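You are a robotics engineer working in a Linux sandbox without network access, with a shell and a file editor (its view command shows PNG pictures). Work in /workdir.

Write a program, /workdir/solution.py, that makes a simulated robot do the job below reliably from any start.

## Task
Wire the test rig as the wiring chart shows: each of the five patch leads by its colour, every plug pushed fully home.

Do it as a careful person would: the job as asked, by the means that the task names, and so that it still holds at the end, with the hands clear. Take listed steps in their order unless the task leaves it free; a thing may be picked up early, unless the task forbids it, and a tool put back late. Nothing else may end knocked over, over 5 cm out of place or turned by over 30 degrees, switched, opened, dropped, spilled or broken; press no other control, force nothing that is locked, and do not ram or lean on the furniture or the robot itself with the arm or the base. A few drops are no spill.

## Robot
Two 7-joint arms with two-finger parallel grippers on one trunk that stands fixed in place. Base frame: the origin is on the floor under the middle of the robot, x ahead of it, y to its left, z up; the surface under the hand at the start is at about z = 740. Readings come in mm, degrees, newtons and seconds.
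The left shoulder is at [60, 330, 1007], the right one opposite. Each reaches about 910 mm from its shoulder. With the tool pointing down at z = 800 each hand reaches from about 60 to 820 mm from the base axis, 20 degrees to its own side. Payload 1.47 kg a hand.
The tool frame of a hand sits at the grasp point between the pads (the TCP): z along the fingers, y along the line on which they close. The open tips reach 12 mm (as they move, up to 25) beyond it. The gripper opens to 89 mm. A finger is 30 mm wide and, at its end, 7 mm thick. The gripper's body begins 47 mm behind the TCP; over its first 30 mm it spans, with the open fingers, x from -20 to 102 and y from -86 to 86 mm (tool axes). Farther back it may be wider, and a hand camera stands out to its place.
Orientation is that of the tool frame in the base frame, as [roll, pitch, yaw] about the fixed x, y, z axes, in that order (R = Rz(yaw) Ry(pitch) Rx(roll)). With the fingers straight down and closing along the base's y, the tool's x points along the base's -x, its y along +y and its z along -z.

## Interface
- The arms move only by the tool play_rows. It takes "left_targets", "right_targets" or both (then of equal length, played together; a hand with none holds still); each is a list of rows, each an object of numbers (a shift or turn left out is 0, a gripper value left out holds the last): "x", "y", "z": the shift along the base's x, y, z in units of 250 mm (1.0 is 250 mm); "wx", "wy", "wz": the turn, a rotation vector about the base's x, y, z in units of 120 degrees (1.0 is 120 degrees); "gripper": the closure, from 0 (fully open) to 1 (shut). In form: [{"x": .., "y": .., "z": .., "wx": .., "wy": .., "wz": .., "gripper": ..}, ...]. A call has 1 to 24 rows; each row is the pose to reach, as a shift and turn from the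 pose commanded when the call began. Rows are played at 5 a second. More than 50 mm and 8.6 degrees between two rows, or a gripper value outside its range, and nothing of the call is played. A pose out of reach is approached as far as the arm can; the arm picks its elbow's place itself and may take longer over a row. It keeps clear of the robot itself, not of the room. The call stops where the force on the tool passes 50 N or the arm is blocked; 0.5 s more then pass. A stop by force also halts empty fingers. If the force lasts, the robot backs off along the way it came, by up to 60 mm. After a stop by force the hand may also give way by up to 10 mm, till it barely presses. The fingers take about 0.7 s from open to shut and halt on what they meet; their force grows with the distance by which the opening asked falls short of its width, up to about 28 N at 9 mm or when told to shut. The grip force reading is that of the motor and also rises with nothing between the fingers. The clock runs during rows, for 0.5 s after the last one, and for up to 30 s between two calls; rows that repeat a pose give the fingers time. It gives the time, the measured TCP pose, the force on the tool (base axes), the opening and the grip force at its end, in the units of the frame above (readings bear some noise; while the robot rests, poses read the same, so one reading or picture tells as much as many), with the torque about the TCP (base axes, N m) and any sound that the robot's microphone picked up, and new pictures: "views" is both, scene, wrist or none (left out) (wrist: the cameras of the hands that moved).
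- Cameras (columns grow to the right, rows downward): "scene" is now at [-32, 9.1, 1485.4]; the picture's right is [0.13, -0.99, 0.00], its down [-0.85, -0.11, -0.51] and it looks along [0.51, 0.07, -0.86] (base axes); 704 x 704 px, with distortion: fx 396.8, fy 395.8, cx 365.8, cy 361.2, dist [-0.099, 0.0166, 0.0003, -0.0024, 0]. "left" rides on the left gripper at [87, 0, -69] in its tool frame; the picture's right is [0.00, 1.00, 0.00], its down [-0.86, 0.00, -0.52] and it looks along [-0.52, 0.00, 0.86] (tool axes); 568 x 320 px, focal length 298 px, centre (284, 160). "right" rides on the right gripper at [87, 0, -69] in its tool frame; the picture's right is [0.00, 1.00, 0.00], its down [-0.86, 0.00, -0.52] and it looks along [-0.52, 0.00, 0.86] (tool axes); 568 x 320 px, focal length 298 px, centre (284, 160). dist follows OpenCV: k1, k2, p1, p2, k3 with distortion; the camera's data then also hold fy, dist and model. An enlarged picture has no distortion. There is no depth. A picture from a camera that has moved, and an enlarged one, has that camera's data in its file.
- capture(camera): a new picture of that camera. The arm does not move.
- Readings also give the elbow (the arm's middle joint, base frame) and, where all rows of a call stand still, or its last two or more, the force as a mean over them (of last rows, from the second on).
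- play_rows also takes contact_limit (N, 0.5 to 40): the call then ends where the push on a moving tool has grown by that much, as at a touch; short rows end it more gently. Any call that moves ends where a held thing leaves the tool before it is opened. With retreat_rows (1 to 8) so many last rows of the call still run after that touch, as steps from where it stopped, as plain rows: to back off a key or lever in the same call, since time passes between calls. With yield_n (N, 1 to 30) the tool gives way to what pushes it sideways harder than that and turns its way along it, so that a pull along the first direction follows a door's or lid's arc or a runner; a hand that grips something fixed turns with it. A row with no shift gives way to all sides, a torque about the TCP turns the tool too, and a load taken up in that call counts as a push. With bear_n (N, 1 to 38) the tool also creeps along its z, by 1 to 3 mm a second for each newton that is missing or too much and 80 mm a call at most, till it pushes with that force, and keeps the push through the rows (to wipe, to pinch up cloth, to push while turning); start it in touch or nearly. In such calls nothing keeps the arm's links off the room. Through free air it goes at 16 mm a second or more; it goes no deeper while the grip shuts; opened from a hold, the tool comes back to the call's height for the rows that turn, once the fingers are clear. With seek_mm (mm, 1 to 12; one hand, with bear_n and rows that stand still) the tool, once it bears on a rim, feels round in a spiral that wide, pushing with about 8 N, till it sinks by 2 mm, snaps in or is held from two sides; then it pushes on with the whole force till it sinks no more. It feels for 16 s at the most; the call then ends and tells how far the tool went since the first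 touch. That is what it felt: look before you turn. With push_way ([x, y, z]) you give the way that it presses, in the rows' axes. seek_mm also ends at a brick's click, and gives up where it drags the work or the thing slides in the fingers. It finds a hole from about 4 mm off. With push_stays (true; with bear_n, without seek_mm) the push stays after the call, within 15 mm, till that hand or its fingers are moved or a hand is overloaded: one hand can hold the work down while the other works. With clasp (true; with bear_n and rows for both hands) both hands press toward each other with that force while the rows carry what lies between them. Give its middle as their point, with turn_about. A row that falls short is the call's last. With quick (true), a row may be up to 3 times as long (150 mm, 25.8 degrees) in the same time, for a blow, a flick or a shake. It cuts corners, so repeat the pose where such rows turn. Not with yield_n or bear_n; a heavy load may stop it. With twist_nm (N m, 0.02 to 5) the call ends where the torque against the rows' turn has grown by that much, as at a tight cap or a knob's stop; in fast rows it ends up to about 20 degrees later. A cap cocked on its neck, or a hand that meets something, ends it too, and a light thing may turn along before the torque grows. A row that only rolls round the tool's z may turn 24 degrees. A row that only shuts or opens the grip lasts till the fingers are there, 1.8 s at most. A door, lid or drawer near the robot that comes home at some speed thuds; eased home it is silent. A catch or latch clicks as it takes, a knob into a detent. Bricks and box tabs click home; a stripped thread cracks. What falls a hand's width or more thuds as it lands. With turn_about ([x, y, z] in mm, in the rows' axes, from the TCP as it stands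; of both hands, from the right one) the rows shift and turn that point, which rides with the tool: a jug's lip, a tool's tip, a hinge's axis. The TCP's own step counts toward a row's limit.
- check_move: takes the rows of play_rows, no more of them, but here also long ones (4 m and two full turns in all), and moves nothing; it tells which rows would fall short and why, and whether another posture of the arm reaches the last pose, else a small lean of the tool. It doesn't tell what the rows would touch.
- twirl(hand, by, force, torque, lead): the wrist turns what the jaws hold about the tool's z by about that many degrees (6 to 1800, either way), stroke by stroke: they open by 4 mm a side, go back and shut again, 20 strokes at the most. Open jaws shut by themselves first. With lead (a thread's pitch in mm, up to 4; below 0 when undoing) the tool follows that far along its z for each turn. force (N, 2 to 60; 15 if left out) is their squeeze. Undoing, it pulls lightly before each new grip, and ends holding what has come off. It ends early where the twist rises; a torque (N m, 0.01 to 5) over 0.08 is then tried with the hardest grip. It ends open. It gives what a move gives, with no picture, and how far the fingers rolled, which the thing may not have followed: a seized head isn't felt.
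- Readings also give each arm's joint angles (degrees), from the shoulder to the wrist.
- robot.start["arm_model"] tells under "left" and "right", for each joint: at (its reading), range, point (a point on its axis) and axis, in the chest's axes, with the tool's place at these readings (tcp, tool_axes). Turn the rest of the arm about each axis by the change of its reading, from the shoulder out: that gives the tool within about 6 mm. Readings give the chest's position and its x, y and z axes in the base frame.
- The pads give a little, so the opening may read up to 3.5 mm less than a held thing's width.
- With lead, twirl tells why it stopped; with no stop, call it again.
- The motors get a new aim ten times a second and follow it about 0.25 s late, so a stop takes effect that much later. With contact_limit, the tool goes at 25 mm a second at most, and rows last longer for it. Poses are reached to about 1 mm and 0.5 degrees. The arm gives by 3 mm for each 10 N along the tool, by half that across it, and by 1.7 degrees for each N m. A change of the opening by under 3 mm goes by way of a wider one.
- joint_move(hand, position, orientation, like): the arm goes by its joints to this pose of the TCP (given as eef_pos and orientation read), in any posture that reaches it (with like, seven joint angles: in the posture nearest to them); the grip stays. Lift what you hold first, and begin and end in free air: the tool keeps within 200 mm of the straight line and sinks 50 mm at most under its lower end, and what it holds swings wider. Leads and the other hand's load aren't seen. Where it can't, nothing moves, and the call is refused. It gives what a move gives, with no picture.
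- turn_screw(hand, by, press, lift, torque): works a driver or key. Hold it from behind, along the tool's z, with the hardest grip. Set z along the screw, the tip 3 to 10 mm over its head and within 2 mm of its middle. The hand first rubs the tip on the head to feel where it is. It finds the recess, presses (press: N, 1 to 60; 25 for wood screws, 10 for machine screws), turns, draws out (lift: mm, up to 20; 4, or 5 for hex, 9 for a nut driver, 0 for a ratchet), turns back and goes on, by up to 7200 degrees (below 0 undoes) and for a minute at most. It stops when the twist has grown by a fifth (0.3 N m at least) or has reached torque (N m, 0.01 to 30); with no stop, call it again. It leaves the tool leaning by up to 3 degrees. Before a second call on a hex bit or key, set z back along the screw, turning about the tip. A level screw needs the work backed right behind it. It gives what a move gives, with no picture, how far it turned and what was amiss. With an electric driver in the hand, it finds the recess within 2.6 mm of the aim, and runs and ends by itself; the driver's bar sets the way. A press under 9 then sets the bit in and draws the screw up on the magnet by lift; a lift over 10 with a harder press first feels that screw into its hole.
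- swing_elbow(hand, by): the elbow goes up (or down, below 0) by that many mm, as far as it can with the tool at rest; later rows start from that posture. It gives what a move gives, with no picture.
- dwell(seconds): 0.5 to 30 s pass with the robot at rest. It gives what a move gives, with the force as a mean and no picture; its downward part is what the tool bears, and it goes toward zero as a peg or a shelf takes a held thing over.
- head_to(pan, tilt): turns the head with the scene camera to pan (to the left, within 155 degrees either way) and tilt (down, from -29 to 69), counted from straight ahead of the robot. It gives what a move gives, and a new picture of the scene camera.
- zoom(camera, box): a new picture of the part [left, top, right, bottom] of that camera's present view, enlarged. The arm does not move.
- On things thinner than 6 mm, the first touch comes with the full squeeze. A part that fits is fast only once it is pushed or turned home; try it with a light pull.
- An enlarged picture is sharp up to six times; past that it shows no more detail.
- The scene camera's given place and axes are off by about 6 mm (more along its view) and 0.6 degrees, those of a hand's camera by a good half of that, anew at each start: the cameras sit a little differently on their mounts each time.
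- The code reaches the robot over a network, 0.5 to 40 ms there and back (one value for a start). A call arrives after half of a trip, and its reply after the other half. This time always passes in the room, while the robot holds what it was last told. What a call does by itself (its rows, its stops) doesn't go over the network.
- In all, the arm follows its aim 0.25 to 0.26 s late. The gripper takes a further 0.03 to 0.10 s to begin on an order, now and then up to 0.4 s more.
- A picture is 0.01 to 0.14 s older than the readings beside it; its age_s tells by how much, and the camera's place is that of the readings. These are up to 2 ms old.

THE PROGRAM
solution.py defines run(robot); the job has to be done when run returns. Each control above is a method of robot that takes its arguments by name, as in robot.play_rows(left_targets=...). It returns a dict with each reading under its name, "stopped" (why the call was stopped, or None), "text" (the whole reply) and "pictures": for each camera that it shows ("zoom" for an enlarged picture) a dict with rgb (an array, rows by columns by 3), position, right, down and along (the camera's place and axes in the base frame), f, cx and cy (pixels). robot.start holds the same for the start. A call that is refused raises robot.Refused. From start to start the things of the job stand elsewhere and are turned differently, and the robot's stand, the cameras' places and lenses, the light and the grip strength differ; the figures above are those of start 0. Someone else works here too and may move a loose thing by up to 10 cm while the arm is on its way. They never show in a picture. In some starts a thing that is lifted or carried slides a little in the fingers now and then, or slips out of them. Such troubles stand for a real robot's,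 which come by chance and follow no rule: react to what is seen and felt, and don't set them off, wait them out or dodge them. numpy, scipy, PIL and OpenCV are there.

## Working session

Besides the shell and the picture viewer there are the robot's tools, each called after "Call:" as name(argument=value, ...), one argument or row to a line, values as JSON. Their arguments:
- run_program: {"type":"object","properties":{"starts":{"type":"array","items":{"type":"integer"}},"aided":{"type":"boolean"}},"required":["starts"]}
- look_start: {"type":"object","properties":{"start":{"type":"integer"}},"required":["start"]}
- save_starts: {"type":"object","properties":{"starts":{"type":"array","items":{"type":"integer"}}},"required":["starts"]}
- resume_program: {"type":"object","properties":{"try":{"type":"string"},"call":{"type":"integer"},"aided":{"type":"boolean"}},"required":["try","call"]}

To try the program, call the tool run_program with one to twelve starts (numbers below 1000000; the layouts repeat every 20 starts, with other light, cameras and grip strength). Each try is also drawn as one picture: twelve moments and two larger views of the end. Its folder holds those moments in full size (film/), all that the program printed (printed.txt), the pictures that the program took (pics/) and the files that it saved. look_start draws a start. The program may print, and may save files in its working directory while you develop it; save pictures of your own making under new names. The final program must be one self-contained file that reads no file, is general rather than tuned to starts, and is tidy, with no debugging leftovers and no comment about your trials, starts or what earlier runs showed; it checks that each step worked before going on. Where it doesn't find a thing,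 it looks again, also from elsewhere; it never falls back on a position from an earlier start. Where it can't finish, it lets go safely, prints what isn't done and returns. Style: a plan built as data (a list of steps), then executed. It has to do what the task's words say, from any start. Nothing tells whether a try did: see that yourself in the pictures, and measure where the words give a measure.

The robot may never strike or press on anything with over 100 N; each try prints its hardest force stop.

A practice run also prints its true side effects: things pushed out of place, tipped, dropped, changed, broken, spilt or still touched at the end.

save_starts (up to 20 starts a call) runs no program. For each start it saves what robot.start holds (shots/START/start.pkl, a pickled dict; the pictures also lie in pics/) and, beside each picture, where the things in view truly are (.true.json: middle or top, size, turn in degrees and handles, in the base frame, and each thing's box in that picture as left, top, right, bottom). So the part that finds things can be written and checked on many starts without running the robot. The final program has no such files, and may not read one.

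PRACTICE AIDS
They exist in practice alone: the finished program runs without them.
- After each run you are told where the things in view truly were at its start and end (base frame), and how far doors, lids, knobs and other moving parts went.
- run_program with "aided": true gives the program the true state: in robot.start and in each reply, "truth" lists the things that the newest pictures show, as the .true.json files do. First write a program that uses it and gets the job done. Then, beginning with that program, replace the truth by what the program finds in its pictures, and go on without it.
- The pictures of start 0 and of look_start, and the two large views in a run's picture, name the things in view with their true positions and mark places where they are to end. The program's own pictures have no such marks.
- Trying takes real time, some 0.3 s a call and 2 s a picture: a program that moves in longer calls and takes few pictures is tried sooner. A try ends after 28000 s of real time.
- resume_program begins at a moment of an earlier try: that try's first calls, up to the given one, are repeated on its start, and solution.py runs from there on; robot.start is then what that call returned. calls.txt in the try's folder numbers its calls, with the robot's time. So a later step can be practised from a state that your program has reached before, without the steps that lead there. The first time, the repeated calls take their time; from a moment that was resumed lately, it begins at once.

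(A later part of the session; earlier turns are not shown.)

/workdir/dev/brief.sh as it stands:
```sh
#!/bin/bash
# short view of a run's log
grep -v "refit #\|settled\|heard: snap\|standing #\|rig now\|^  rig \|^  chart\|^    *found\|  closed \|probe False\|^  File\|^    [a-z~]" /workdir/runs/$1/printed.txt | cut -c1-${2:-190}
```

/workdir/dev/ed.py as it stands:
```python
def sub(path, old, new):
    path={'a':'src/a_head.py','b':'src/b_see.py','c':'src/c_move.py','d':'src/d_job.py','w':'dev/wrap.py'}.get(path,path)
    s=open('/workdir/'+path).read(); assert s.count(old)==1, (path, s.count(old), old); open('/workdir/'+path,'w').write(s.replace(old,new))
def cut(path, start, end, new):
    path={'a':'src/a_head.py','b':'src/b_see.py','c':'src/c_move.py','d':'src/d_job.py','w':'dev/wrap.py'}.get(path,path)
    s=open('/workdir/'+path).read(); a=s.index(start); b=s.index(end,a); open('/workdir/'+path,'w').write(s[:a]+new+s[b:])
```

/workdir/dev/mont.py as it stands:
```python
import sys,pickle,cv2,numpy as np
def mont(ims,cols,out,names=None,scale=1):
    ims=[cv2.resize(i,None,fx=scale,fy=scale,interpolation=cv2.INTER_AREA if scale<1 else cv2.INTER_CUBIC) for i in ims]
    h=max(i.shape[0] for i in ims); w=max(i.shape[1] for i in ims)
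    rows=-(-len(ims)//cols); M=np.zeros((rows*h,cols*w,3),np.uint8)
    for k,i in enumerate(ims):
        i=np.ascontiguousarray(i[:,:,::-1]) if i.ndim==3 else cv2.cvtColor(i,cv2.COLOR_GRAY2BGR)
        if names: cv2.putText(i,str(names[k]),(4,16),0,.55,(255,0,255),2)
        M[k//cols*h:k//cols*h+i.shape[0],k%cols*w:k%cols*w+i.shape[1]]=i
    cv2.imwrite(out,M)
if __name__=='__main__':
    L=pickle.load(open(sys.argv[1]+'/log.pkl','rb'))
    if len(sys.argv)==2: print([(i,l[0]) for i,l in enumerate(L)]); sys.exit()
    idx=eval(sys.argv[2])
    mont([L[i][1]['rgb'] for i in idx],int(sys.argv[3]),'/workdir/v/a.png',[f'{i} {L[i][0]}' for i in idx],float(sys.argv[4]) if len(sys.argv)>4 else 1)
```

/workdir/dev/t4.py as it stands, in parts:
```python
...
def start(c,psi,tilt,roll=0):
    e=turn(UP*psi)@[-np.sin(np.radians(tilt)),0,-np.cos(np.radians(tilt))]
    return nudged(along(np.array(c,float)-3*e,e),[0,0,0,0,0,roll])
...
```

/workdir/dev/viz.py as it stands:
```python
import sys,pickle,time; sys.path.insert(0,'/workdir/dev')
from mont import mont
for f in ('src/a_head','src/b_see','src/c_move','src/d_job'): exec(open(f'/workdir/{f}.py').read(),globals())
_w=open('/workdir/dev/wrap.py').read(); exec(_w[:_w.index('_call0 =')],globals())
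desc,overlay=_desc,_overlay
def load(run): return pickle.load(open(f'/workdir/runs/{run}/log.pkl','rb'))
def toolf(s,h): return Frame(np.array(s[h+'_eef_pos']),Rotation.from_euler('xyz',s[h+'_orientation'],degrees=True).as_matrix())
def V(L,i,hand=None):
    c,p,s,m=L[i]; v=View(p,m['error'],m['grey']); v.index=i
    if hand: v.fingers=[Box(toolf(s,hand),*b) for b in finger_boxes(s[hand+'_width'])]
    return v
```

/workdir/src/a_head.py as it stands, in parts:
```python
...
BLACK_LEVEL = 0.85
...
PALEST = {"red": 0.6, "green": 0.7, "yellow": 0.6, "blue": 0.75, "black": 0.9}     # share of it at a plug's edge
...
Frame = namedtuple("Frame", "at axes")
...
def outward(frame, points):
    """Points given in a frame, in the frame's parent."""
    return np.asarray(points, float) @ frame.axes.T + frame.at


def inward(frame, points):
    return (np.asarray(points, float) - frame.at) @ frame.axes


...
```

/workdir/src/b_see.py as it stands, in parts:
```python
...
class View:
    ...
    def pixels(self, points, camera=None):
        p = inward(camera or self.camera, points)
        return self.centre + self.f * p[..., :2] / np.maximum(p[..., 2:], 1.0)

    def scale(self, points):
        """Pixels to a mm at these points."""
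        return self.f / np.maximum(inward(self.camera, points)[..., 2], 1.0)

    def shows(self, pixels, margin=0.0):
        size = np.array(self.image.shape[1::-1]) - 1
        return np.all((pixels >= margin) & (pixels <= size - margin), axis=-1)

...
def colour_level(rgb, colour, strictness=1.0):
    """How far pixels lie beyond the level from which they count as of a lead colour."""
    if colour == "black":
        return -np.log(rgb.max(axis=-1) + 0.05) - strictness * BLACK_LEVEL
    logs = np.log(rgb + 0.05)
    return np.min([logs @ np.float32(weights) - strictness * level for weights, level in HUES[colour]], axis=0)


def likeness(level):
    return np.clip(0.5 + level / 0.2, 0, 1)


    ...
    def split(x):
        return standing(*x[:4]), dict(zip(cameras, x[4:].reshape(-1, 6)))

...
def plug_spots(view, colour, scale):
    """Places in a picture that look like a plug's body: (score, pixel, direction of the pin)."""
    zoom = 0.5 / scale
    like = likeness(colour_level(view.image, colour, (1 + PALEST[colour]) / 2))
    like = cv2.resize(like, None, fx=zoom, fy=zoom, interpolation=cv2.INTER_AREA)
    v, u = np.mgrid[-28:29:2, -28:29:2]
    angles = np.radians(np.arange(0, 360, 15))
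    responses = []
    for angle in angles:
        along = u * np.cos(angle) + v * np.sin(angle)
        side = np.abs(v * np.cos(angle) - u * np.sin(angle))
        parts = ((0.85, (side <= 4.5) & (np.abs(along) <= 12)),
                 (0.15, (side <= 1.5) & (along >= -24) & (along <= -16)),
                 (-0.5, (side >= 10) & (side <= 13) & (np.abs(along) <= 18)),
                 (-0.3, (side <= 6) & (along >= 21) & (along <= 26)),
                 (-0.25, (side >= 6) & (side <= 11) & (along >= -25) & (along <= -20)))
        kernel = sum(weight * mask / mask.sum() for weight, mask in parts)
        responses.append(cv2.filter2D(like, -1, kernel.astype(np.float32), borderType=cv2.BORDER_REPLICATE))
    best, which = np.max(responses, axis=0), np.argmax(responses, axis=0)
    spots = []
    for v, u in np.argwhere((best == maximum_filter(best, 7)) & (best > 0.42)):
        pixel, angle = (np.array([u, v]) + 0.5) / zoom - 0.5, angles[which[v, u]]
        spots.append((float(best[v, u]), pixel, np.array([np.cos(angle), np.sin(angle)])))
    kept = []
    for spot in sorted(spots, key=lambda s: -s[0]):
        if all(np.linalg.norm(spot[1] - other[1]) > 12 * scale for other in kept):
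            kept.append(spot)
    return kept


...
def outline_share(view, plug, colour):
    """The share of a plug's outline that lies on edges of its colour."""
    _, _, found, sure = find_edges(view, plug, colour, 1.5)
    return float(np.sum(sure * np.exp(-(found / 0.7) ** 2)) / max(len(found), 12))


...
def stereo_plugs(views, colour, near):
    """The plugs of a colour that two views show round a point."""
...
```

```bash
cd /workdir; dev/brief.sh 015_start22 220 | head -150
```

```text
0.0 call 0 == park ('left',) cpu 2
10.3 call 2 == park ('right',) cpu 2
15.0 call 4 == find_rig () cpu 2
20.6 call 10 == read_chart () cpu 3
20.6 call 12 == calibrate ('left',) cpu 4
37.1 call 24 == calibrate ('right',) cpu 5
53.3 call 36 == look_round () cpu 7
56.3 call 41 == connect ('yellow', 'LOAD 10 OHM') cpu 7
  stereo #15 yellow [327.0, -170.0, 752.0] true [([326.0, -169.0, 751.0], -94.0, 90), ([323.0, -209.0, 751.0], -95.0, 90)]
  grip #18 c[409.0, -74.3, 841.3] psi -175 tilt 2.3 roll 5 [0.79 0.89] true [([410.0, -74.0, 841.0], -90.0, 3)] held [-9.6 -0.8 25.5] slant 61.9 anchors [[-0.3, -0.4, 0.0], [-0.4, 0.0, -0.0]]
  after LOAD 10 OHM [405.9 -71.1 795.6] [([303.0, 22.0, 751.0], -105.0, 78), ([406.0, -70.0, 807.0], -90.0, 1)]
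102.9 call 68 == connect ('yellow', 'BRIDGE OUT A') cpu 13
102.9 call 68 == park ('right',) cpu 13
  stereo #20 yellow [254.0, 37.0, 761.0] true [([303.0, 22.0, 751.0], -105.0, 78), ([406.0, -70.0, 807.0], -90.0, 1)]
  grip #23 c[437.1, 50.0, 840.4] psi -7 tilt 8.0 roll -7 [0.44 0.61] true [([438.0, 51.0, 840.0], -145.0, 6)] held [ 0.5 -0.8 25.7] slant 28.2 anchors [[-0.6, -0.7, -0.0], [-0.2, -0.3, 0.0]]
    138.2 r n9 [413.1, 50.6, 838.0, 0.6, -0.9, -61.9] F [-1.0, 0.5, 1.0] w 18.0 26.7 q [66, 18, -3, 132, -97, 52, -35] el 1271 stopped in row 7 (right hand): touch
   probe True [-0.6  0.6 -1.1]
  grip #25 c[436.4, 48.8, 843.2] psi 8 tilt 1.4 roll 7 [0.36 0.66] true [([438.0, 50.0, 842.0], -145.0, 1)] held [ 0.4 -1.1 25.6] slant 26.7 anchors [[-1.4, -1.0, 0.0], [-0.2, -0.3, 0.0]]
    147.3 r n9 [415.9, 50.4, 838.5, 0.5, -1.1, -63.4] F [0.2, -0.1, 0.6] w 18.0 27.2 q [66, 18, -2, 132, -98, 54, -34] el 1271 stopped in row 7 (right hand): touch
   probe True [ 2.4 -0.   0.2]
  grip #27 c[435.9, 48.9, 841.8] psi -11 tilt 0.7 roll -11 [0.39 0.57] true [([437.0, 50.0, 841.0], -146.0, 2)] held [ 0.3 -0.8 25.3] slant 26.4 anchors [[-1.8, -0.5, 0.0], [-0.3, -0.2, 0.0]]
    155.1 r n9 [414.5, 50.5, 838.4, 1.1, -1.1, -63.8] F [0.0, -0.1, 1.0] w 18.0 26.7 q [66, 18, -2, 133, -99, 54, -33] el 1267 stopped in row 7 (right hand): touch
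   probe True [-0.6  0.8  0.4]
  grip #29 c[436.6, 49.4, 841.4] psi 9 tilt 0.2 roll 7 [0.47 0.61] true [([438.0, 50.0, 840.0], -146.0, 1)] held [ 0.5 -0.4 25.1] slant 26.2 anchors [[0.0, 0.0, 0.0], [-0.2, -0.2, 0.0]]
  after BRIDGE OUT A [436.3  49.3 795.6] [([437.0, 50.0, 807.0], -150.0, 1), ([406.0, -70.0, 807.0], -90.0, 0)]
168.5 call 122 == connect ('red', 'SUPPLY +') cpu 22
  stereo #31 red [300.0, 498.0, 752.0] true [([295.0, 538.0, 751.0], -87.0, 90), ([297.0, 498.0, 751.0], -87.0, 90)]
  grip #34 c[397.3, 264.6, 861.0] psi -94 tilt 0.3 roll 7 [0.89 0.84] true [([397.0, 265.0, 860.0], -89.0, 1)] held [-9.7 -0.8 26.4] slant 60.0 anchors [[0.8, 0.1, 0.0], [0.0, 0.0, 0.0]]
    213.4 l n9 [378.6, 264.8, 864.5, 0.7, -0.3, -30.5] F [0.3, -0.6, 1.1] w 12.8 26.8 q [77, -93, -72, 172, -101, 85, -110] el 1006 stopped in row 7 (left hand): touch
   probe True [ 1.3 -0.8  0.1]
  grip #36 c[398.8, 265.3, 860.6] psi -45 tilt 0.9 roll -43 [0.92 0.87] true [([398.0, 266.0, 860.0], -90.0, 0)] held [-9.6 -0.8 26.5] slant 60.1 anchors [[0.7, 0.0, 0.0], [0.0, 0.0, 0.0]]
    221.1 l n9 [377.5, 265.2, 859.9, 1.2, 0.3, -29.8] F [-1.0, 2.1, 1.5] w 12.8 27.1 q [78, -92, -72, 172, -101, 85, -108] el 1015 stopped in row 8 (left hand): touch
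   probe True [-0.4  0.4 -4.9]
  after SUPPLY + [399.4 264.8 815.6] [([284.0, 220.0, 761.0], 139.0, 44), ([399.0, 266.0, 827.0], -89.0, 0)]
226.5 call 158 == connect ('red', 'BRIDGE DC +') cpu 29
  stereo #38 red [253.0, 153.0, 761.0] true [([284.0, 220.0, 761.0], 139.0, 44), ([399.0, 266.0, 827.0], -89.0, 0)]
    245.0 l n22 [286.8, 226.1, 865.3, -0.9, -2.5, -24.8] F [-0.1, 0.0, 0.2] w 13.1 27.4 q [88, -116, -63, 181, -89, 110, -101] el 902 left hand out of reach, approached as far as the arm can: row 12 (row 12: joint 2, 4 a
  after BRIDGE DC + [435.1 141.3 795.6] [([302.0, 225.0, 845.0], 179.0, 6), ([399.0, 266.0, 827.0], -89.0, 0)]
connect red BRIDGE DC +: the left hand did not arrive: None
245.0 call 172 == recover () cpu 31
245.0 call 172 == put_down ('left',) cpu 31
    251.5 l n14 [222.1, 149.9, 787.4, -0.2, -0.2, 10.0] F [0.2, 0.3, 0.0] w 13.1 27.0 q [114, -84, -84, 161, -73, 85, -86] el 1043 stopped in row 10 (left hand): touch
256.6 call 178 == park ('left',) cpu 31
260.9 call 180 == connect ('red', 'BRIDGE DC +') cpu 31
260.9 call 180 == look_round () cpu 31
  stereo #44 red [267.0, 184.0, 752.0] true [([266.0, 182.0, 748.0], 67.0, 84), ([399.0, 266.0, 827.0], -89.0, 0)]
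    291.7 l n24 [272.1, 191.6, 857.5, 10.0, -1.5, -38.5] F [-0.5, 0.8, -0.9] w 13.3 27.1 q [110, -84, -56, 181, -90, 103, -60] el 1066 left hand out of reach, approached as far as the arm can: row 17 (row 17: joint 4 at 
  grip #47 c[433.5, 140.7, 842.6] psi -3 tilt 8.3 roll -3 [0.84 0.94] true [([433.0, 142.0, 842.0], 3.0, 8)] held [-0.7 -1.1 24.8] slant 27.3 anchors [[1.4, -0.4, 0.0], [-0.0, -0.2, 0.0]]
  after BRIDGE DC + [435.1 141.3 795.6] [([435.0, 142.0, 807.0], 3.0, 1), ([399.0, 266.0, 827.0], -89.0, 0)]
304.3 call 209 == connect ('black', 'SUPPLY -') cpu 38
304.3 call 209 == park ('left',) cpu 39
  stereo #49 black [300.0, 460.0, 752.0] true [([299.0, 462.0, 751.0], -87.0, 90), ([301.0, 422.0, 751.0], -87.0, 90)]
  grip #52 c[399.6, 216.2, 862.6] psi 177 tilt 1.3 roll -4 [0.9 0.8] true [([399.0, 217.0, 862.0], -89.0, 1)] held [-8.8 -0.8 24.5] slant 61.3 anchors [[-0.0, -0.1, 0.0], [-0.0, -0.5, 0.0]]
    349.6 l n9 [380.4, 217.4, 857.5, 0.9, 0.1, -28.8] F [-1.0, 0.6, -2.4] w 12.9 26.9 q [28, -27, -14, 170, -61, 16, -108] el 1291 stopped in row 8 (left hand): touch
   probe True [-0.   0.2 -6.2]
  after SUPPLY - [400.  216.8 815.6] [([297.0, 159.0, 750.0], 128.0, 79), ([400.0, 218.0, 827.0], -89.0, 1)]
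355.0 call 238 == connect ('black', 'BRIDGE DC -') cpu 45
  stereo #54 black [254.0, 105.0, 761.0] true [([297.0, 159.0, 750.0], 128.0, 79), ([400.0, 218.0, 827.0], -89.0, 1)]
  after BRIDGE DC - [400.1 140.8 795.6] [([298.0, 158.0, 751.0], 152.0, 79), ([400.0, 218.0, 827.0], -89.0, 1)]
connect black BRIDGE DC -: the black plug has to be laid down afresh
373.8 call 251 == recover () cpu 49
373.8 call 251 == put_down ('left',) cpu 49
    382.3 l n14 [223.3, 149.4, 768.0, -0.1, 0.1, 10.1] F [-0.3, -0.9, 0.9] w 12.6 27.3 q [66, -13, -25, 168, 3, 31, -140] el 1304 stopped in row 14 (left hand): touch
387.6 call 257 == park ('left',) cpu 49
391.0 call 259 == connect ('black', 'BRIDGE DC -') cpu 49
391.0 call 259 == look_round () cpu 49
   cannot reach left [541.0, 536.0, 990.0, 0.0, 0.0, 10.0]
  stereo #60 black [239.0, 153.0, 752.0] true [([228.0, 157.0, 749.0], 104.0, 77), ([400.0, 218.0, 827.0], -89.0, 1)]
   cannot reach right [109.0, -383.0, 990.0, 0.0, 0.0, 10.0]
  stereo #62 black [306.0, 378.0, 752.0] true [([228.0, 157.0, 749.0], 104.0, 77), ([400.0, 218.0, 827.0], -89.0, 1)]
  stereo #64 black [264.0, 91.0, 753.0] true [([228.0, 157.0, 749.0], 104.0, 77), ([400.0, 218.0, 827.0], -89.0, 1)]
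  stereo #66 black [260.0, 391.0, 753.0] true [([228.0, 157.0, 749.0], 104.0, 77), ([400.0, 218.0, 827.0], -89.0, 1)]
  stereo #68 black [268.0, -209.0, 753.0] true [([228.0, 157.0, 749.0], 104.0, 77), ([400.0, 218.0, 827.0], -89.0, 1)]
  stereo #70 black [444.0, 93.0, 753.0] true [([228.0, 157.0, 749.0], 104.0, 77), ([400.0, 218.0, 827.0], -89.0, 1)]
443.0 call 303 == park ('left',) cpu 57
  stereo #72 black [440.0, 393.0, 753.0] true [([228.0, 157.0, 749.0], 104.0, 77), ([400.0, 218.0, 827.0], -89.0, 1)]
   cannot reach left [443.0, 253.0, 849.0, 226.0, -22.0, 7.0]
   cannot reach left [442.0, 253.0, 848.0, 226.0, -22.0, -0.0]
   cannot reach left [444.0, 253.0, 850.0, 226.0, -22.0, 7.0]
   cannot reach left [439.0, 254.0, 849.0, 233.0, -15.0, 17.0]
  after BRIDGE DC - [400.1 140.8 795.6] [([228.0, 157.0, 749.0], 104.0, 77), ([400.0, 218.0, 827.0], -89.0, 1)]
connect black BRIDGE DC -: the black plug is no longer in its place
471.1 call 316 == recover () cpu 63
473.6 call 318 == park ('right',) cpu 63
479.3 call 320 == connect ('black', 'BRIDGE DC -') cpu 63
479.3 call 320 == look_round () cpu 63
   cannot reach left [545.0, 532.0, 990.0, 0.0, 0.0, 10.0]
  stereo #78 black [239.0, 153.0, 752.0] true [([228.0, 157.0, 749.0], 104.0, 77), ([400.0, 218.0, 827.0], -89.0, 1)]
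   cannot reach right [109.0, -383.0, 990.0, 0.0, 0.0, 10.0]
  stereo #80 black [306.0, 378.0, 752.0] true [([228.0, 157.0, 749.0], 104.0, 77), ([400.0, 218.0, 827.0], -89.0, 1)]
  stereo #82 black [264.0, 91.0, 753.0] true [([228.0, 157.0, 749.0], 104.0, 77), ([400.0, 218.0, 827.0], -89.0, 1)]
  stereo #84 black [260.0, 391.0, 753.0] true [([228.0, 157.0, 749.0], 104.0, 77), ([400.0, 218.0, 827.0], -89.0, 1)]
  stereo #86 black [268.0, -209.0, 753.0] true [([228.0, 157.0, 749.0], 104.0, 77), ([400.0, 218.0, 827.0], -89.0, 1)]
  stereo #88 black [444.0, 93.0, 753.0] true [([228.0, 157.0, 749.0], 104.0, 77), ([400.0, 218.0, 827.0], -89.0, 1)]
532.0 call 364 == park ('left',) cpu 73
  stereo #90 black [440.0, 393.0, 753.0] true [([228.0, 157.0, 749.0], 104.0, 77), ([400.0, 218.0, 827.0], -89.0, 1)]
   cannot reach left [441.0, 255.0, 849.0, 205.0, -17.0, 2.0]
   cannot reach left [442.0, 256.0, 850.0, 205.0, -17.0, 2.0]
   cannot reach left [439.0, 258.0, 849.0, 214.0, -12.0, 5.0]
   cannot reach left [442.0, 253.0, 848.0, 196.0, -22.0, -1.0]
  after BRIDGE DC - [400.1 140.8 795.6] [([228.0, 157.0, 749.0], 104.0, 78), ([400.0, 218.0, 827.0], -89.0, 1)]
connect black BRIDGE DC -: the black plug is no longer in its place
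562.4 call 377 == recover () cpu 83
565.0 call 379 == park ('right',) cpu 83
570.8 call 381 == connect ('blue', 'LOAD COM') cpu 83
570.8 call 381 == look_round () cpu 83
  stereo #96 blue [323.0, -248.0, 752.0] true [([321.0, -245.0, 751.0], -94.0, 90), ([318.0, -285.0, 751.0], -95.0, 90)]
  grip #99 c[367.0, -19.8, 840.3] psi 166 tilt 1.5 roll -16 [0.88 0.91] true [([367.0, -19.0, 840.0], -89.0, 1)] held [-12.3  -0.8  25.9] slant 61.4 anchors [[-0.4, -0.4, 0.0], [-0.4, -0.1, 0.0]]
  after LOAD COM [367.2 -19.6 795.6] [([285.0, 62.0, 758.0], -145.0, 53), ([368.0, -19.0, 807.0], -90.0, 0)]
620.6 call 412 == connect ('blue', 'BRIDGE OUT B') cpu 90
  stereo #101 blue [254.0, 89.0, 761.0] true [([285.0, 62.0, 758.0], -145.0, 53), ([368.0, -19.0, 807.0], -90.0, 0)]
  grip #104 c[386.0, 47.2, 841.6] psi 3 tilt 1.9 roll 2 [0.91 0.94] true [([386.0, 48.0, 841.0], -180.0, 2)] held [-4.9 -1.  26.2] slant 50.4 anchors [[-0.2, -0.6, 0.0], [-0.3, -0.3, 0.0]]
  after BRIDGE OUT B [384.3  48.6 795.6] [([385.0, 50.0, 807.0], -180.0, 0), ([368.0, -19.0, 807.0], -90.0, 0)]
653.0 call 435 == connect ('green', 'SUPPLY EARTH') cpu 95
  stereo #106 green [307.0, 345.0, 752.0] true [([303.0, 386.0, 751.0], -87.0, 90), ([305.0, 346.0, 751.0], -87.0, 90)]
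   cannot reach left [342.0, 240.0, 849.0, 1.0, 0.0, -30.0]
  grip #109 c[364.4, 240.3, 861.7] psi 26 tilt 4.2 roll 10 [0.93 0.87] true [([364.0, 241.0, 861.0], -74.0, 4)] held [-10.1  -0.8  27.3] slant 56.1 anchors [[0.4, 0.2, -0.0], [-0.2, -1.1, 0.0]]
  after SUPPLY EARTH [363.7 240.4 815.6] [([363.0, 241.0, 827.0], -74.0, 1), ([319.0, 73.0, 754.0], 120.0, 63)]
705.6 call 463 == connect ('green', 'BRIDGE EARTH') cpu 103
  stereo #111 green [253.0, 129.0, 761.0] true [([363.0, 241.0, 827.0], -74.0, 1), ([319.0, 73.0, 754.0], 120.0, 63)]
    725.9 l n4 [308.7, 91.4, 783.3, 47.0, -35.8, 28.0] F [-0.4, 0.8, 0.3] w 29.8 0.1 q [114, -50, -94, 170, 34, -13, -166] el 1193 stopped in row 4 (left hand): touch
  grip #114 c[364.7, 102.4, 844.5] psi -144 tilt 3.6 roll 35 [0.88 0.74] true [([364.0, 103.0, 844.0], 76.0, 3)] held [-14.3  -1.1  31.4] slant 62.7 anchors [[-0.2, 0.1, 0.0], [-0.3, -0.5, 0.0]]
  after BRIDGE EARTH [365.5 104.4 795.6] [([363.0, 241.0, 827.0], -74.0, 0), ([366.0, 105.0, 807.0], 83.0, 0)]
744.7 call 487 == inspect () cpu 111
749.2 call 494 == connect ('black', 'BRIDGE DC -') cpu 116
   cannot reach left [545.0, 532.0, 990.0, 0.0, 0.0, 10.0]
749.2 call 494 == look_round () cpu 117
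   cannot reach left [541.0, 536.0, 990.0, 0.0, 0.0, 10.0]
  stereo #124 black [239.0, 153.0, 752.0] true [([229.0, 157.0, 749.0], 104.0, 78), ([400.0, 218.0, 827.0], -89.0, 0)]
   cannot reach right [109.0, -383.0, 990.0, 0.0, 0.0, 10.0]
   cannot reach left [119.0, 366.0, 990.0, 0.0, 0.0, 10.0]
  stereo #126 black [264.0, 91.0, 753.0] true [([229.0, 157.0, 749.0], 104.0, 78), ([400.0, 218.0, 827.0], -89.0, 0)]
  stereo #128 black [260.0, 391.0, 753.0] true [([229.0, 157.0, 749.0], 104.0, 78), ([400.0, 218.0, 827.0], -89.0, 0)]
  stereo #130 black [268.0, -209.0, 753.0] true [([229.0, 157.0, 749.0], 104.0, 78), ([400.0, 218.0, 827.0], -89.0, 0)]
  stereo #132 black [444.0, 93.0, 753.0] true [([229.0, 157.0, 749.0], 104.0, 78), ([400.0, 218.0, 827.0], -89.0, 0)]
803.1 call 530 == park ('left',) cpu 125
  stereo #134 black [440.0, 393.0, 753.0] true [([229.0, 157.0, 749.0], 104.0, 78), ([400.0, 218.0, 827.0], -89.0, 0)]
   cannot reach left [441.0, 257.0, 850.0, 198.0, -16.0, -1.0]
   cannot reach left [439.0, 260.0, 851.0, 207.0, -11.0, 1.0]
   cannot reach left [442.0, 257.0, 851.0, 198.0, -16.0, -1.0]
   cannot reach left [441.0, 260.0, 852.0, 207.0, -11.0, 1.0]
   cannot reach left [450.0, 262.0, 851.0, 182.0, -5.0, -1.0]
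   cannot reach left [450.0, 265.0, 852.0, 190.0, 0.0, -1.0]
   cannot reach left [452.0, 262.0, 852.0, 182.0, -5.0, -1.0]
   cannot reach left [452.0, 266.0, 852.0, 190.0, 0.0, -1.0]
  after BRIDGE DC - [400.1 140.8 795.6] [([229.0, 157.0, 749.0], 104.0, 78), ([400.0, 218.0, 827.0], -89.0, 0)]
connect black BRIDGE DC -: the black plug is no longer in its place
833.3 call 543 == recover () cpu 133
836.0 call 545 == park ('right',) cpu 133
841.7 call 547 == connect ('black', 'BRIDGE DC -') cpu 133
```

```bash
cd /workdir; cat dev/t16.py; cat dev/t13.py; python3 - <<'E'
import pickle
d=pickle.load(open('shots/0/start.pkl','rb'))
import json
print(json.dumps(d['arm_model'],indent=0,default=str).replace('\n',' ')[:3000])
E
```

```text
import viz,sys,re
from viz import *
run=sys.argv[1]; L=load(run)
for line in open(f'/workdir/runs/{run}/printed.txt'):
    k=re.match(r'\s+stereo #(\d+) (\w+) (\[.*?\])',line)
    if not k: continue
    i,col,near=int(k[1]),k[2],np.array(eval(k[3]))
    vs=[V(L,j,L[j][0]) for j in (i,i+1)]
    T=[np.array(t['centre']) for t in L[i+1][3]['truth'] if t['name']==col+' banana plug' and t['centre'][2]<780]
    R=[p for p in stereo_plugs(vs,col,near) if p.at[2]<780]
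    E=np.mean([min((outward(p,[0,0,3])-t for t in T),key=np.linalg.norm) for p in R],0)
    out=[]
    for j in (i,i+1):
        c,p,s,m=L[j]; w=within(toolf(s,c),camera_frame(p))
        out.append((p.get('age_s'),w.at.round(1).tolist()))
    print(i,col,E.round(1),out)
for j in (75,76,78,79):
    c,p,s,m=L[j]; w=within(toolf(s,c),camera_frame(p)); print(j,p.get('age_s'),w.at.round(1),s[c+'_eef_pos'],s[c+'_orientation'],s[c+'_joint angles'])
print(L[75][1].keys())
import viz
from viz import *
class B: pass
job=Job.__new__(Job); job.rig=standing(470,40,740,0); job.chart=standing(660,40,740,0); job.seated={'SUPPLY +':'red'}
names=['table','chart','board','supply','bridge','load','res','plug','ground']
for y in (74,150,0):
  for tilt in (86,70,55):
    for x in (-100,-115,-130,-150,-170,-190):
        ax=np.array([-np.sin(np.radians(tilt)),0,-np.cos(np.radians(tilt))])
        z=max(6.4*np.sin(np.radians(tilt))+15*np.cos(np.radians(tilt)),31*np.cos(np.radians(tilt))+2)
        plug=along(outward(job.rig,[x,y,z]),ax)
        lowest = min(pin_tip(plug)[2] - 1, plug.at[2] - np.abs(plug.axes[2]) @ BODY)
        ground = Box(standing(*plug.at[:2], min(lowest, plug.at[2] - 6.5), 0), (-60, -60, -20), (60, 60, 0))
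        obs=job.obstacles(plug.at)+[ground]
        out=[]
        for slant in (60,52,45):
            for depth in (8,4):
                g=grip_frame(slant,depth); pose=tool_pose('left',carrier(plug,g))
                hit=[n[:3] for n,o in zip(names,obs) if collides([drawn_back(pose,d) for d in (0,25,50)],22,[o])]
                out.append(f"{slant}/{depth}:{'+'.join(hit) or 'ok'}")
        print(y,tilt,x,' '.join(f'{o:16}' for o in out))
{ "left": { "at": [ 53.87, -28.81, -39.75, 122.24, -18.18, 81.14, -159.34 ], "range": [ [ -175.0, 175.0 ], [ -116.0, 118.0 ], [ -175.0, 175.0 ], [ -3.0, 181.0 ], [ -175.0, 175.0 ], [ -95.0, 178.0 ], [ -175.0, 175.0 ] ], "point": [ [ 60.0, 330.0, 0.0 ], [ 60.0, 330.0, 0.0 ], [ -23.2, 444.0, 256.7 ], [ 24.7, 435.3, 276.2 ], [ 360.5, 334.4, 296.2 ], [ 360.5, 334.4, 296.2 ], [ 431.6, 307.5, 199.2 ] ], "axis": [ [ 0.0, 0.0, -1.0 ], [ 0.8077, 0.5896, 0.0 ], [ 0.2841, -0.3892, -0.8762 ], [ 0.2906, 0.9059, -0.3082 ], [ -0.9244, 0.3489, 0.1541 ], [ 0.3532, 0.9356, 0.0 ], [ 0.0, 0.0, 1.0 ] ], "slides": [ false, false, false, false, false, false, false ], "tcp": [ 431.6, 307.5, 49.4 ], "tool_axes": [ [ -1.0, 0.0004, 0.0 ], [ 0.0004, 1.0, 0.0 ], [ 0.0, 0.0, -1.0 ] ] }, "right": { "at": [ 28.69, -0.04, 5.09, 104.06, 0.0, 75.99, -146.2 ], "range": [ [ -175.0, 175.0 ], [ -116.0, 118.0 ], [ -175.0, 175.0 ], [ -3.0, 181.0 ], [ -175.0, 175.0 ], [ -95.0, 178.0 ], [ -175.0, 175.0 ] ], "point": [ [ 60.0, -330.0, 0.0 ], [ 60.0, -330.0, 0.0 ], [ 59.8, -330.1, 293.0 ], [ 103.4, -300.9, 293.0 ], [ 395.3, -105.7, 285.3 ], [ 395.3, -105.7, 285.3 ], [ 458.4, -63.5, 188.3 ] ], "axis": [ [ 0.0, 0.0, 1.0 ], [ -0.48, 0.8773, 0.0 ], [ -0.0007, -0.0004, 1.0 ], [ -0.556, 0.8312, -0.0001 ], [ 0.8065, 0.5394, -0.2422 ], [ -0.556, 0.8312, -0.0001 ], [ 0.0, -0.0001, -1.0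 ] ], "slides": [ false, false, false, false, false, false, false ], "tcp": [ 458.4, -63.5, 38.5 ], "tool_axes": [ [ -1.0, 0.0003, 0.0 ], [ 0.0003, 1.0, -0.0001 ], [ 0.0, -0.0001, -1.0 ] ] } }
```

```bash
cd /workdir; cat > dev/t17.py <<'E'
from viz import *
L=load(sys.argv[1]); ims=[]
col=sys.argv[3]
for i in eval(sys.argv[2]):
    v=V(L,i); im=L[i][1]['rgb'].copy()
    S=plug_spots(v,col,v.scale(L[i][3]['point']))
    for k,(sc,px,way) in enumerate(S[:10]):
        c=(255,0,255)
        cv2.line(im,tuple(px.astype(int)),tuple((px+way*25).astype(int)),c,1); cv2.putText(im,'%d:%.2f'%(k,sc),tuple((px+[5,0]).astype(int)),0,.4,c,1)
    cv2.putText(im,str(i),(3,14),0,.5,(255,255,0),1)
    ims.append(im)
mont(ims,2,'v/a.png')
E
python3 dev/t17.py 015_start22 "[60,61,54,55,72,73]" black
```

```text
(no output)
```

View /workdir/v/a.png

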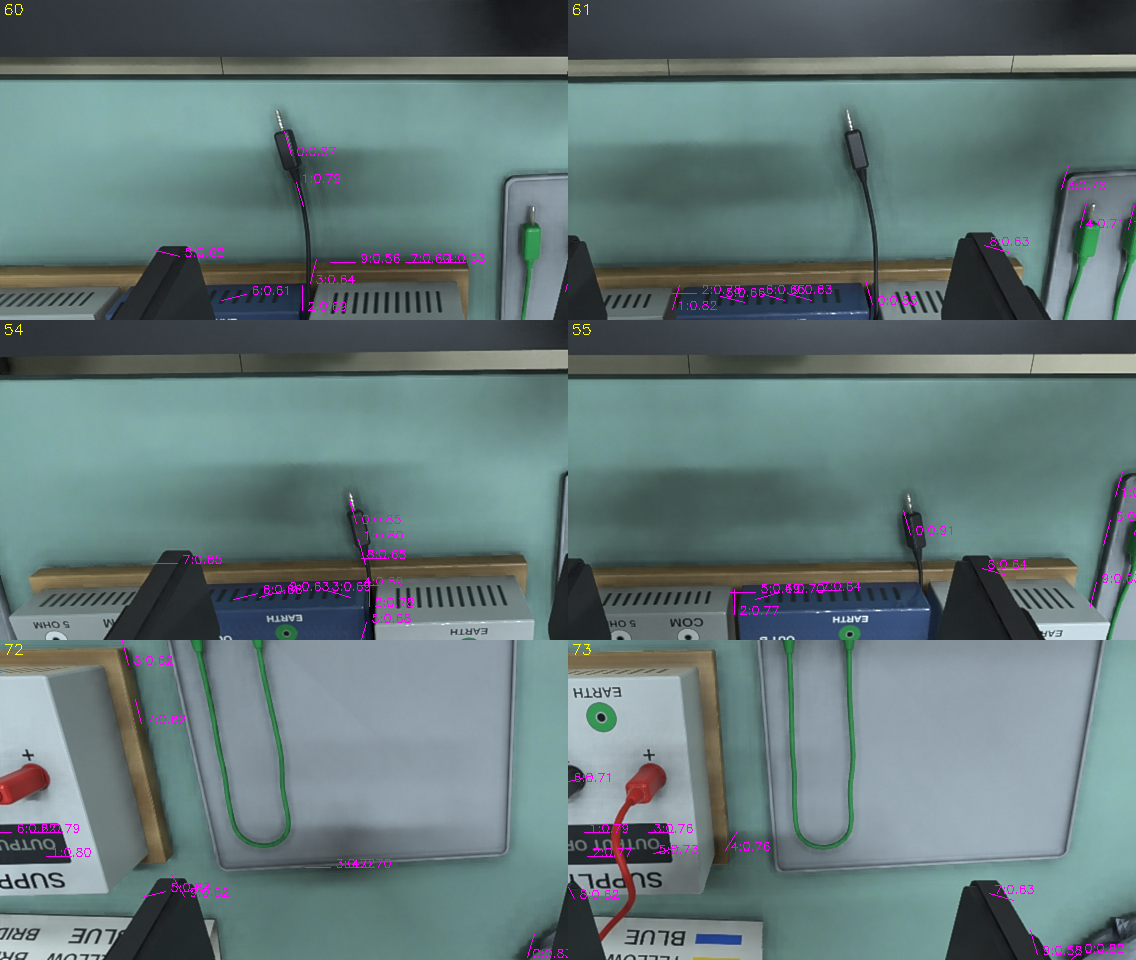

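```bash
cd /workdir; ls shots | tr '\n' ' '; python3 - <<'E'
import pickle,sys,cv2,numpy as np
sys.path.insert(0,'dev')
from mont import mont
ims=[]
for s in range(20):
    d=pickle.load(open(f'shots/{s}/start.pkl','rb'))
    im=d['pictures']['scene']['rgb'][170:520,90:640].copy()
    cv2.putText(im,str(s),(3,30),0,1,(255,255,0),2)
    ims.append(im)
mont(ims,4,'v/a.png',scale=0.7)
E
```

```text
0 1 10 11 12 13 14 15 16 17 18 19 2 3 4 5 6 7 8 9 
```

View /workdir/v/a.png

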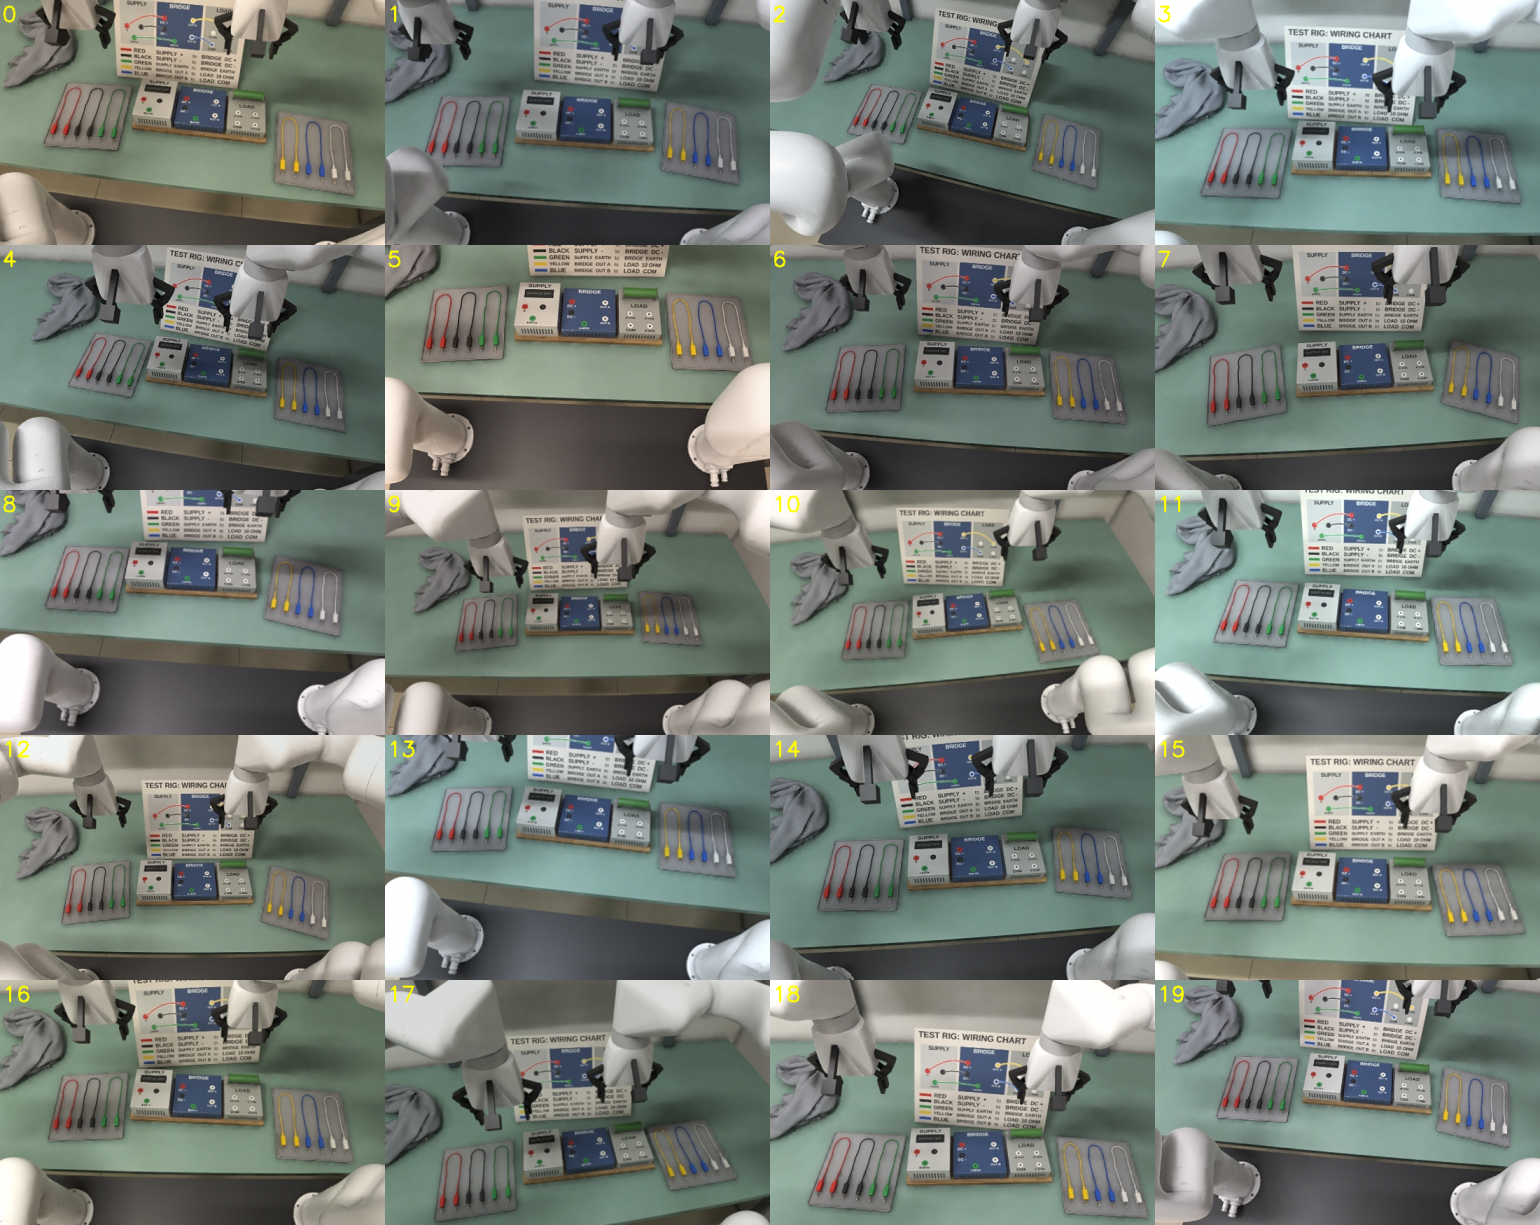

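```bash
cd /workdir/dev; python3 - <<'E'
from ed import *
sub('b','''    like = likeness(colour_level(view.image, colour, (1 + PALEST[colour]) / 2))
    like = cv2.resize(like, None, fx=zoom, fy=zoom, interpolation=cv2.INTER_AREA)
''','''    likes = np.dstack([likeness(colour_level(view.image, colour, strictness)) for strictness in (1.0, 0.8, 0.6)])
    likes = cv2.resize(likes, None, fx=zoom, fy=zoom, interpolation=cv2.INTER_AREA)
''')
sub('b','''        responses.append(cv2.filter2D(like, -1, kernel.astype(np.float32), borderType=cv2.BORDER_REPLICATE))
''','''        response = cv2.filter2D(likes, -1, kernel.astype(np.float32), borderType=cv2.BORDER_REPLICATE)
        responses.append(np.max(response - [0, 0.03, 0.06], axis=2))
''')
E
cd ..; python3 dev/t17.py 015_start22 "[60,61,64,65,78,79]" black
```

```text
(no output)
```

View /workdir/v/a.png

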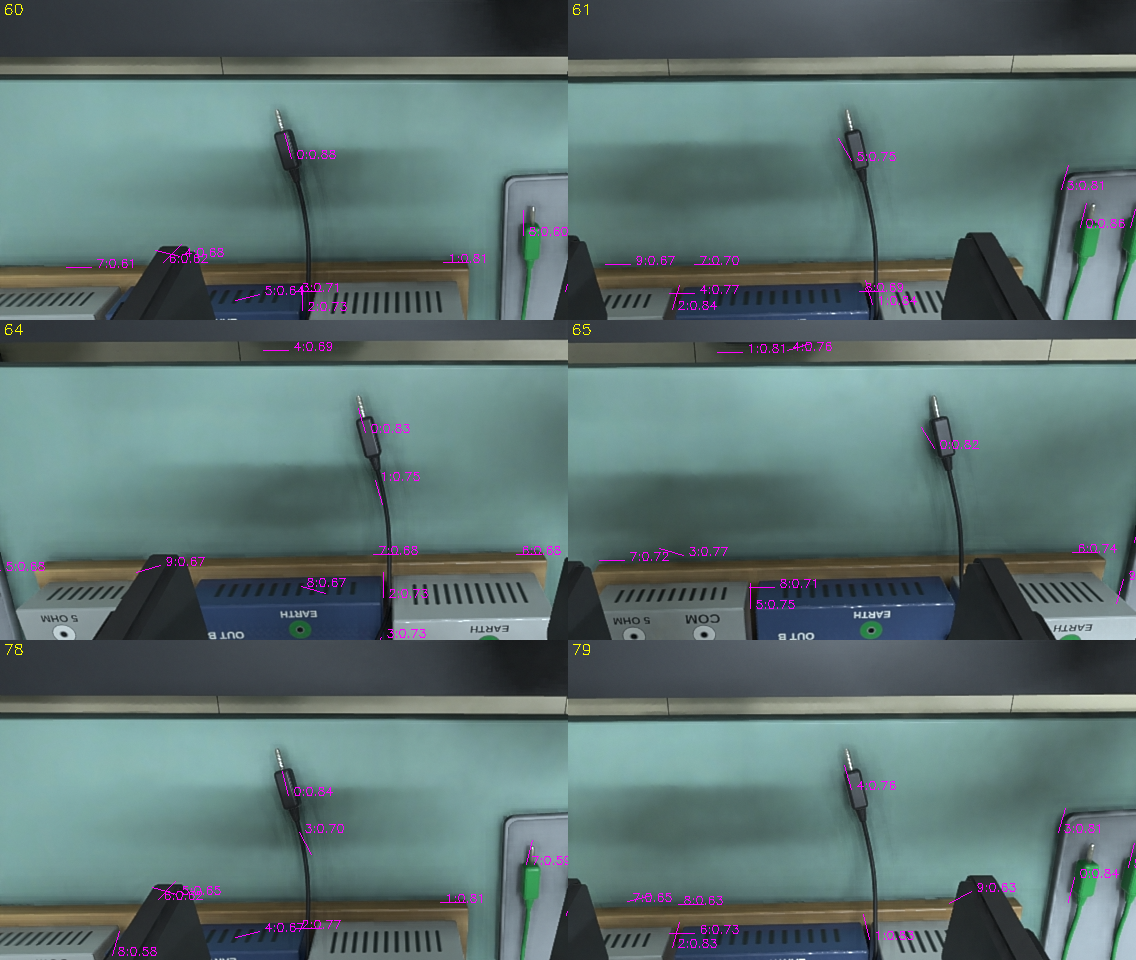

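```bash
cd /workdir; cat dev/t10.py; cat > dev/t18.py <<'E'
# all stereo pairs of some runs: misses and false finds
import viz,sys,re
from viz import *
only=sys.argv[2] if len(sys.argv)>2 else None
ims=[]
for run in sys.argv[1].split(','):
  L=load(run)
  for line in open(f'/workdir/runs/{run}/printed.txt'):
    k=re.match(r'\s+stereo #(\d+) (\w+) (\[.*?\])',line)
    if not k: continue
    i,col,near=int(k[1]),k[2],np.array(eval(k[3]))
    if only and col!=only: continue
    vs=[V(L,j,L[j][0]) for j in (i,i+1)]
    rig=Frame(*L[i][3]['rig'])
    t=time.time(); R=stereo_plugs(vs,col,near)
    T=[np.array(t['centre']) for t in L[i+1][3]['truth'] if t['name']==col+' banana plug']
    vis=[t for t in T if all(v.shows(v.pixels(t),20) for v in vs)]
    out=[]
    for p in R:
        e=min((outward(p,[0,0,3])-t for t in T),key=np.linalg.norm)
        sh=[round(outline_share(v,p,col),2) for v in vs]
        out.append(f"{'ok' if np.linalg.norm(e)<4 else 'FALSE'} {e.round(1) if np.linalg.norm(e)<4 else inward(rig,p.at).round()} {sh}")
        if np.linalg.norm(e)>=4: ims+=[overlay(v,p,col,f'{run[-2:]} {i}',size=190) for v in vs]
    missed=[inward(rig,t).round().tolist() for t in vis if all(np.linalg.norm(outward(p,[0,0,3])-t)>4 for p in R)]
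    print(run,i,col,f'{time.time()-t:.1f}s',' | '.join(out),('MISSED '+str(missed)) if missed else '')
if ims: mont(ims,8,'v/a.png')
E
python3 dev/t18.py 013_start0,014_start14,015_start37,015_start22 black; python3 dev/t10.py 015_start22 | grep black
```

```text
import viz,sys
from viz import *
run=sys.argv[1]
L=load(run)
ims=[]
for i in range(len(L)-1):
    c,p,s,m=L[i]
    if c=='scene' or not m['grips'].get(c): continue
    if L[i+1][0]!=other_hand(c) or not 6<s[c+'_width']<20: continue
    hand=c; g0=attached(toolf(s,c),Frame(*m['grips'][c])); colour=min([t for t in L[i+1][3]['truth'] if 'banana' in t['name']],key=lambda t:np.linalg.norm(t['centre']-g0.at))['name'].split()[0]
    tool=toolf(s,hand); prior=attached(tool,Frame(*m['grips'][hand]))
    vs=[V(L,i,hand),V(L,i+1,hand)]
    point=m['point']-38*UP
    for view in vs:
        ring=ring_centre(view,point,4)
        if ring is not None: view.camera=view.camera._replace(at=view.camera.at+point-ring)
    T=[t for t in L[i+1][3]['truth'] if t['name']==colour+' banana plug']
    tr=min(T,key=lambda t:np.linalg.norm(t['centre']-prior.at)) if T else {}
    t=time.time(); p,sh=held_plug(vs,colour,prior,s[hand+'_width'])
    print(i,colour,'w',s[hand+'_width'],desc(p),sh.round(2),'true',tr.get('centre'),tr.get('tilt'),'tip',pin_tip(p).round(1),round(time.time()-t,1))
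    ims+=[overlay(v,p,colour,f'{i}',size=230) for v in vs]
mont(ims,8,'v/a.png')
013_start0 16 black 5.0s ok [ 1.2  0.2 -1.3] [0.9, 0.82] | ok [ 1.4 -0.1 -1.7] [0.88, 0.83] 
013_start0 21 black 3.0s ok [ 0.9  0.3 -0.9] [0.95, 0.95] 
014_start14 40 black 6.2s ok [ 1.6 -1.6 -1.8] [0.86, 0.82] | ok [ 1.6 -1.7 -1. ] [0.78, 0.86] 
014_start14 45 black 1.6s ok [-1.2 -0.1  0.8] [0.91, 0.8] 
015_start37 37 black 6.0s ok [0.3 0.1 0.6] [0.9, 0.84] | ok [ 0.  -0.   0.1] [0.89, 0.83] 
015_start37 42 black 1.8s ok [ 0.7  0.4 -0.7] [0.95, 0.94] 
015_start22 49 black 5.2s ok [ 0.9 -1.3  0.3] [0.91, 0.89] | ok [ 0.8 -1.1  0.7] [0.87, 0.87] 
015_start22 54 black 1.8s ok [ 1.4 -0.7 -0.3] [0.89, 0.89] 
015_start22 60 black 2.7s  MISSED [[-185.0, 66.0, 8.0]]
015_start22 62 black 0.6s  
015_start22 64 black 0.6s  MISSED [[-185.0, 66.0, 8.0]]
015_start22 66 black 0.6s  
015_start22 68 black 0.6s  
015_start22 70 black 5.1s ok [ 0.  -2.2 -2.2] [0.74, 0.69] 
015_start22 72 black 4.1s FALSE [ 19. 175.  89.] [0.6, 0.7] | FALSE [ 36. 163.  79.] [0.53, 0.55] 
015_start22 78 black 4.4s ok [-0.2 -1.6  1.2] [0.86, 0.88] 
015_start22 80 black 0.6s  
015_start22 82 black 0.6s  MISSED [[-185.0, 66.0, 8.0]]
015_start22 84 black 1.7s  
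015_start22 86 black 0.6s  
015_start22 88 black 4.9s ok [-0.4 -3.  -0.4] [0.73, 0.68] 
015_start22 90 black 4.6s FALSE [ 20. 170.  87.] [0.61, 0.6] 
015_start22 124 black 3.2s ok [-0.  -1.2  0.4] [0.89, 0.9] 
015_start22 126 black 3.0s  MISSED [[-184.0, 66.0, 8.0]]
015_start22 128 black 1.7s  
015_start22 130 black 0.6s  
015_start22 132 black 2.0s  MISSED [[-12.0, 125.0, 86.0]]
015_start22 134 black 5.3s FALSE [ 20. 168.  87.] [0.57, 0.54] | FALSE [ 30. 176.  90.] [0.58, 0.44] 
015_start22 140 black 4.1s ok [ 0.4 -1.1 -0.1] [0.91, 0.93] 
52 black w 12.9 c[399.6, 216.2, 862.6] psi 177 tilt 1.3 roll -4 [0.93 0.8 ] true [399.0, 217.0, 862.0] 1 tip [400.2 216.2 834.7] 0.8
```

```bash
cd /workdir; cat > dev/t19.py <<'E'
from viz import *
L=load(sys.argv[1]); ims=[]
for i in eval(sys.argv[2]):
    v=V(L,i); im=L[i][1]['rgb'].copy()
    rgb=v.image
    mx,mn=rgb.max(-1),rgb.min(-1)
    row=[im]
    for k in (0,1.5):
        lev=-np.log(mx+0.05+k*np.maximum(mx-mn-0.03,0))
        g=np.stack([likeness(lev-s*BLACK_LEVEL) for s in (1,.75,.5)],-1)
        row.append((g*255).astype(np.uint8))
    ims+=row
mont(ims,3,'v/a.png',scale=0.9)
E
python3 dev/t19.py 015_start22 "[61,64,73,50,52,53]"
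```

```text
(no output)
```

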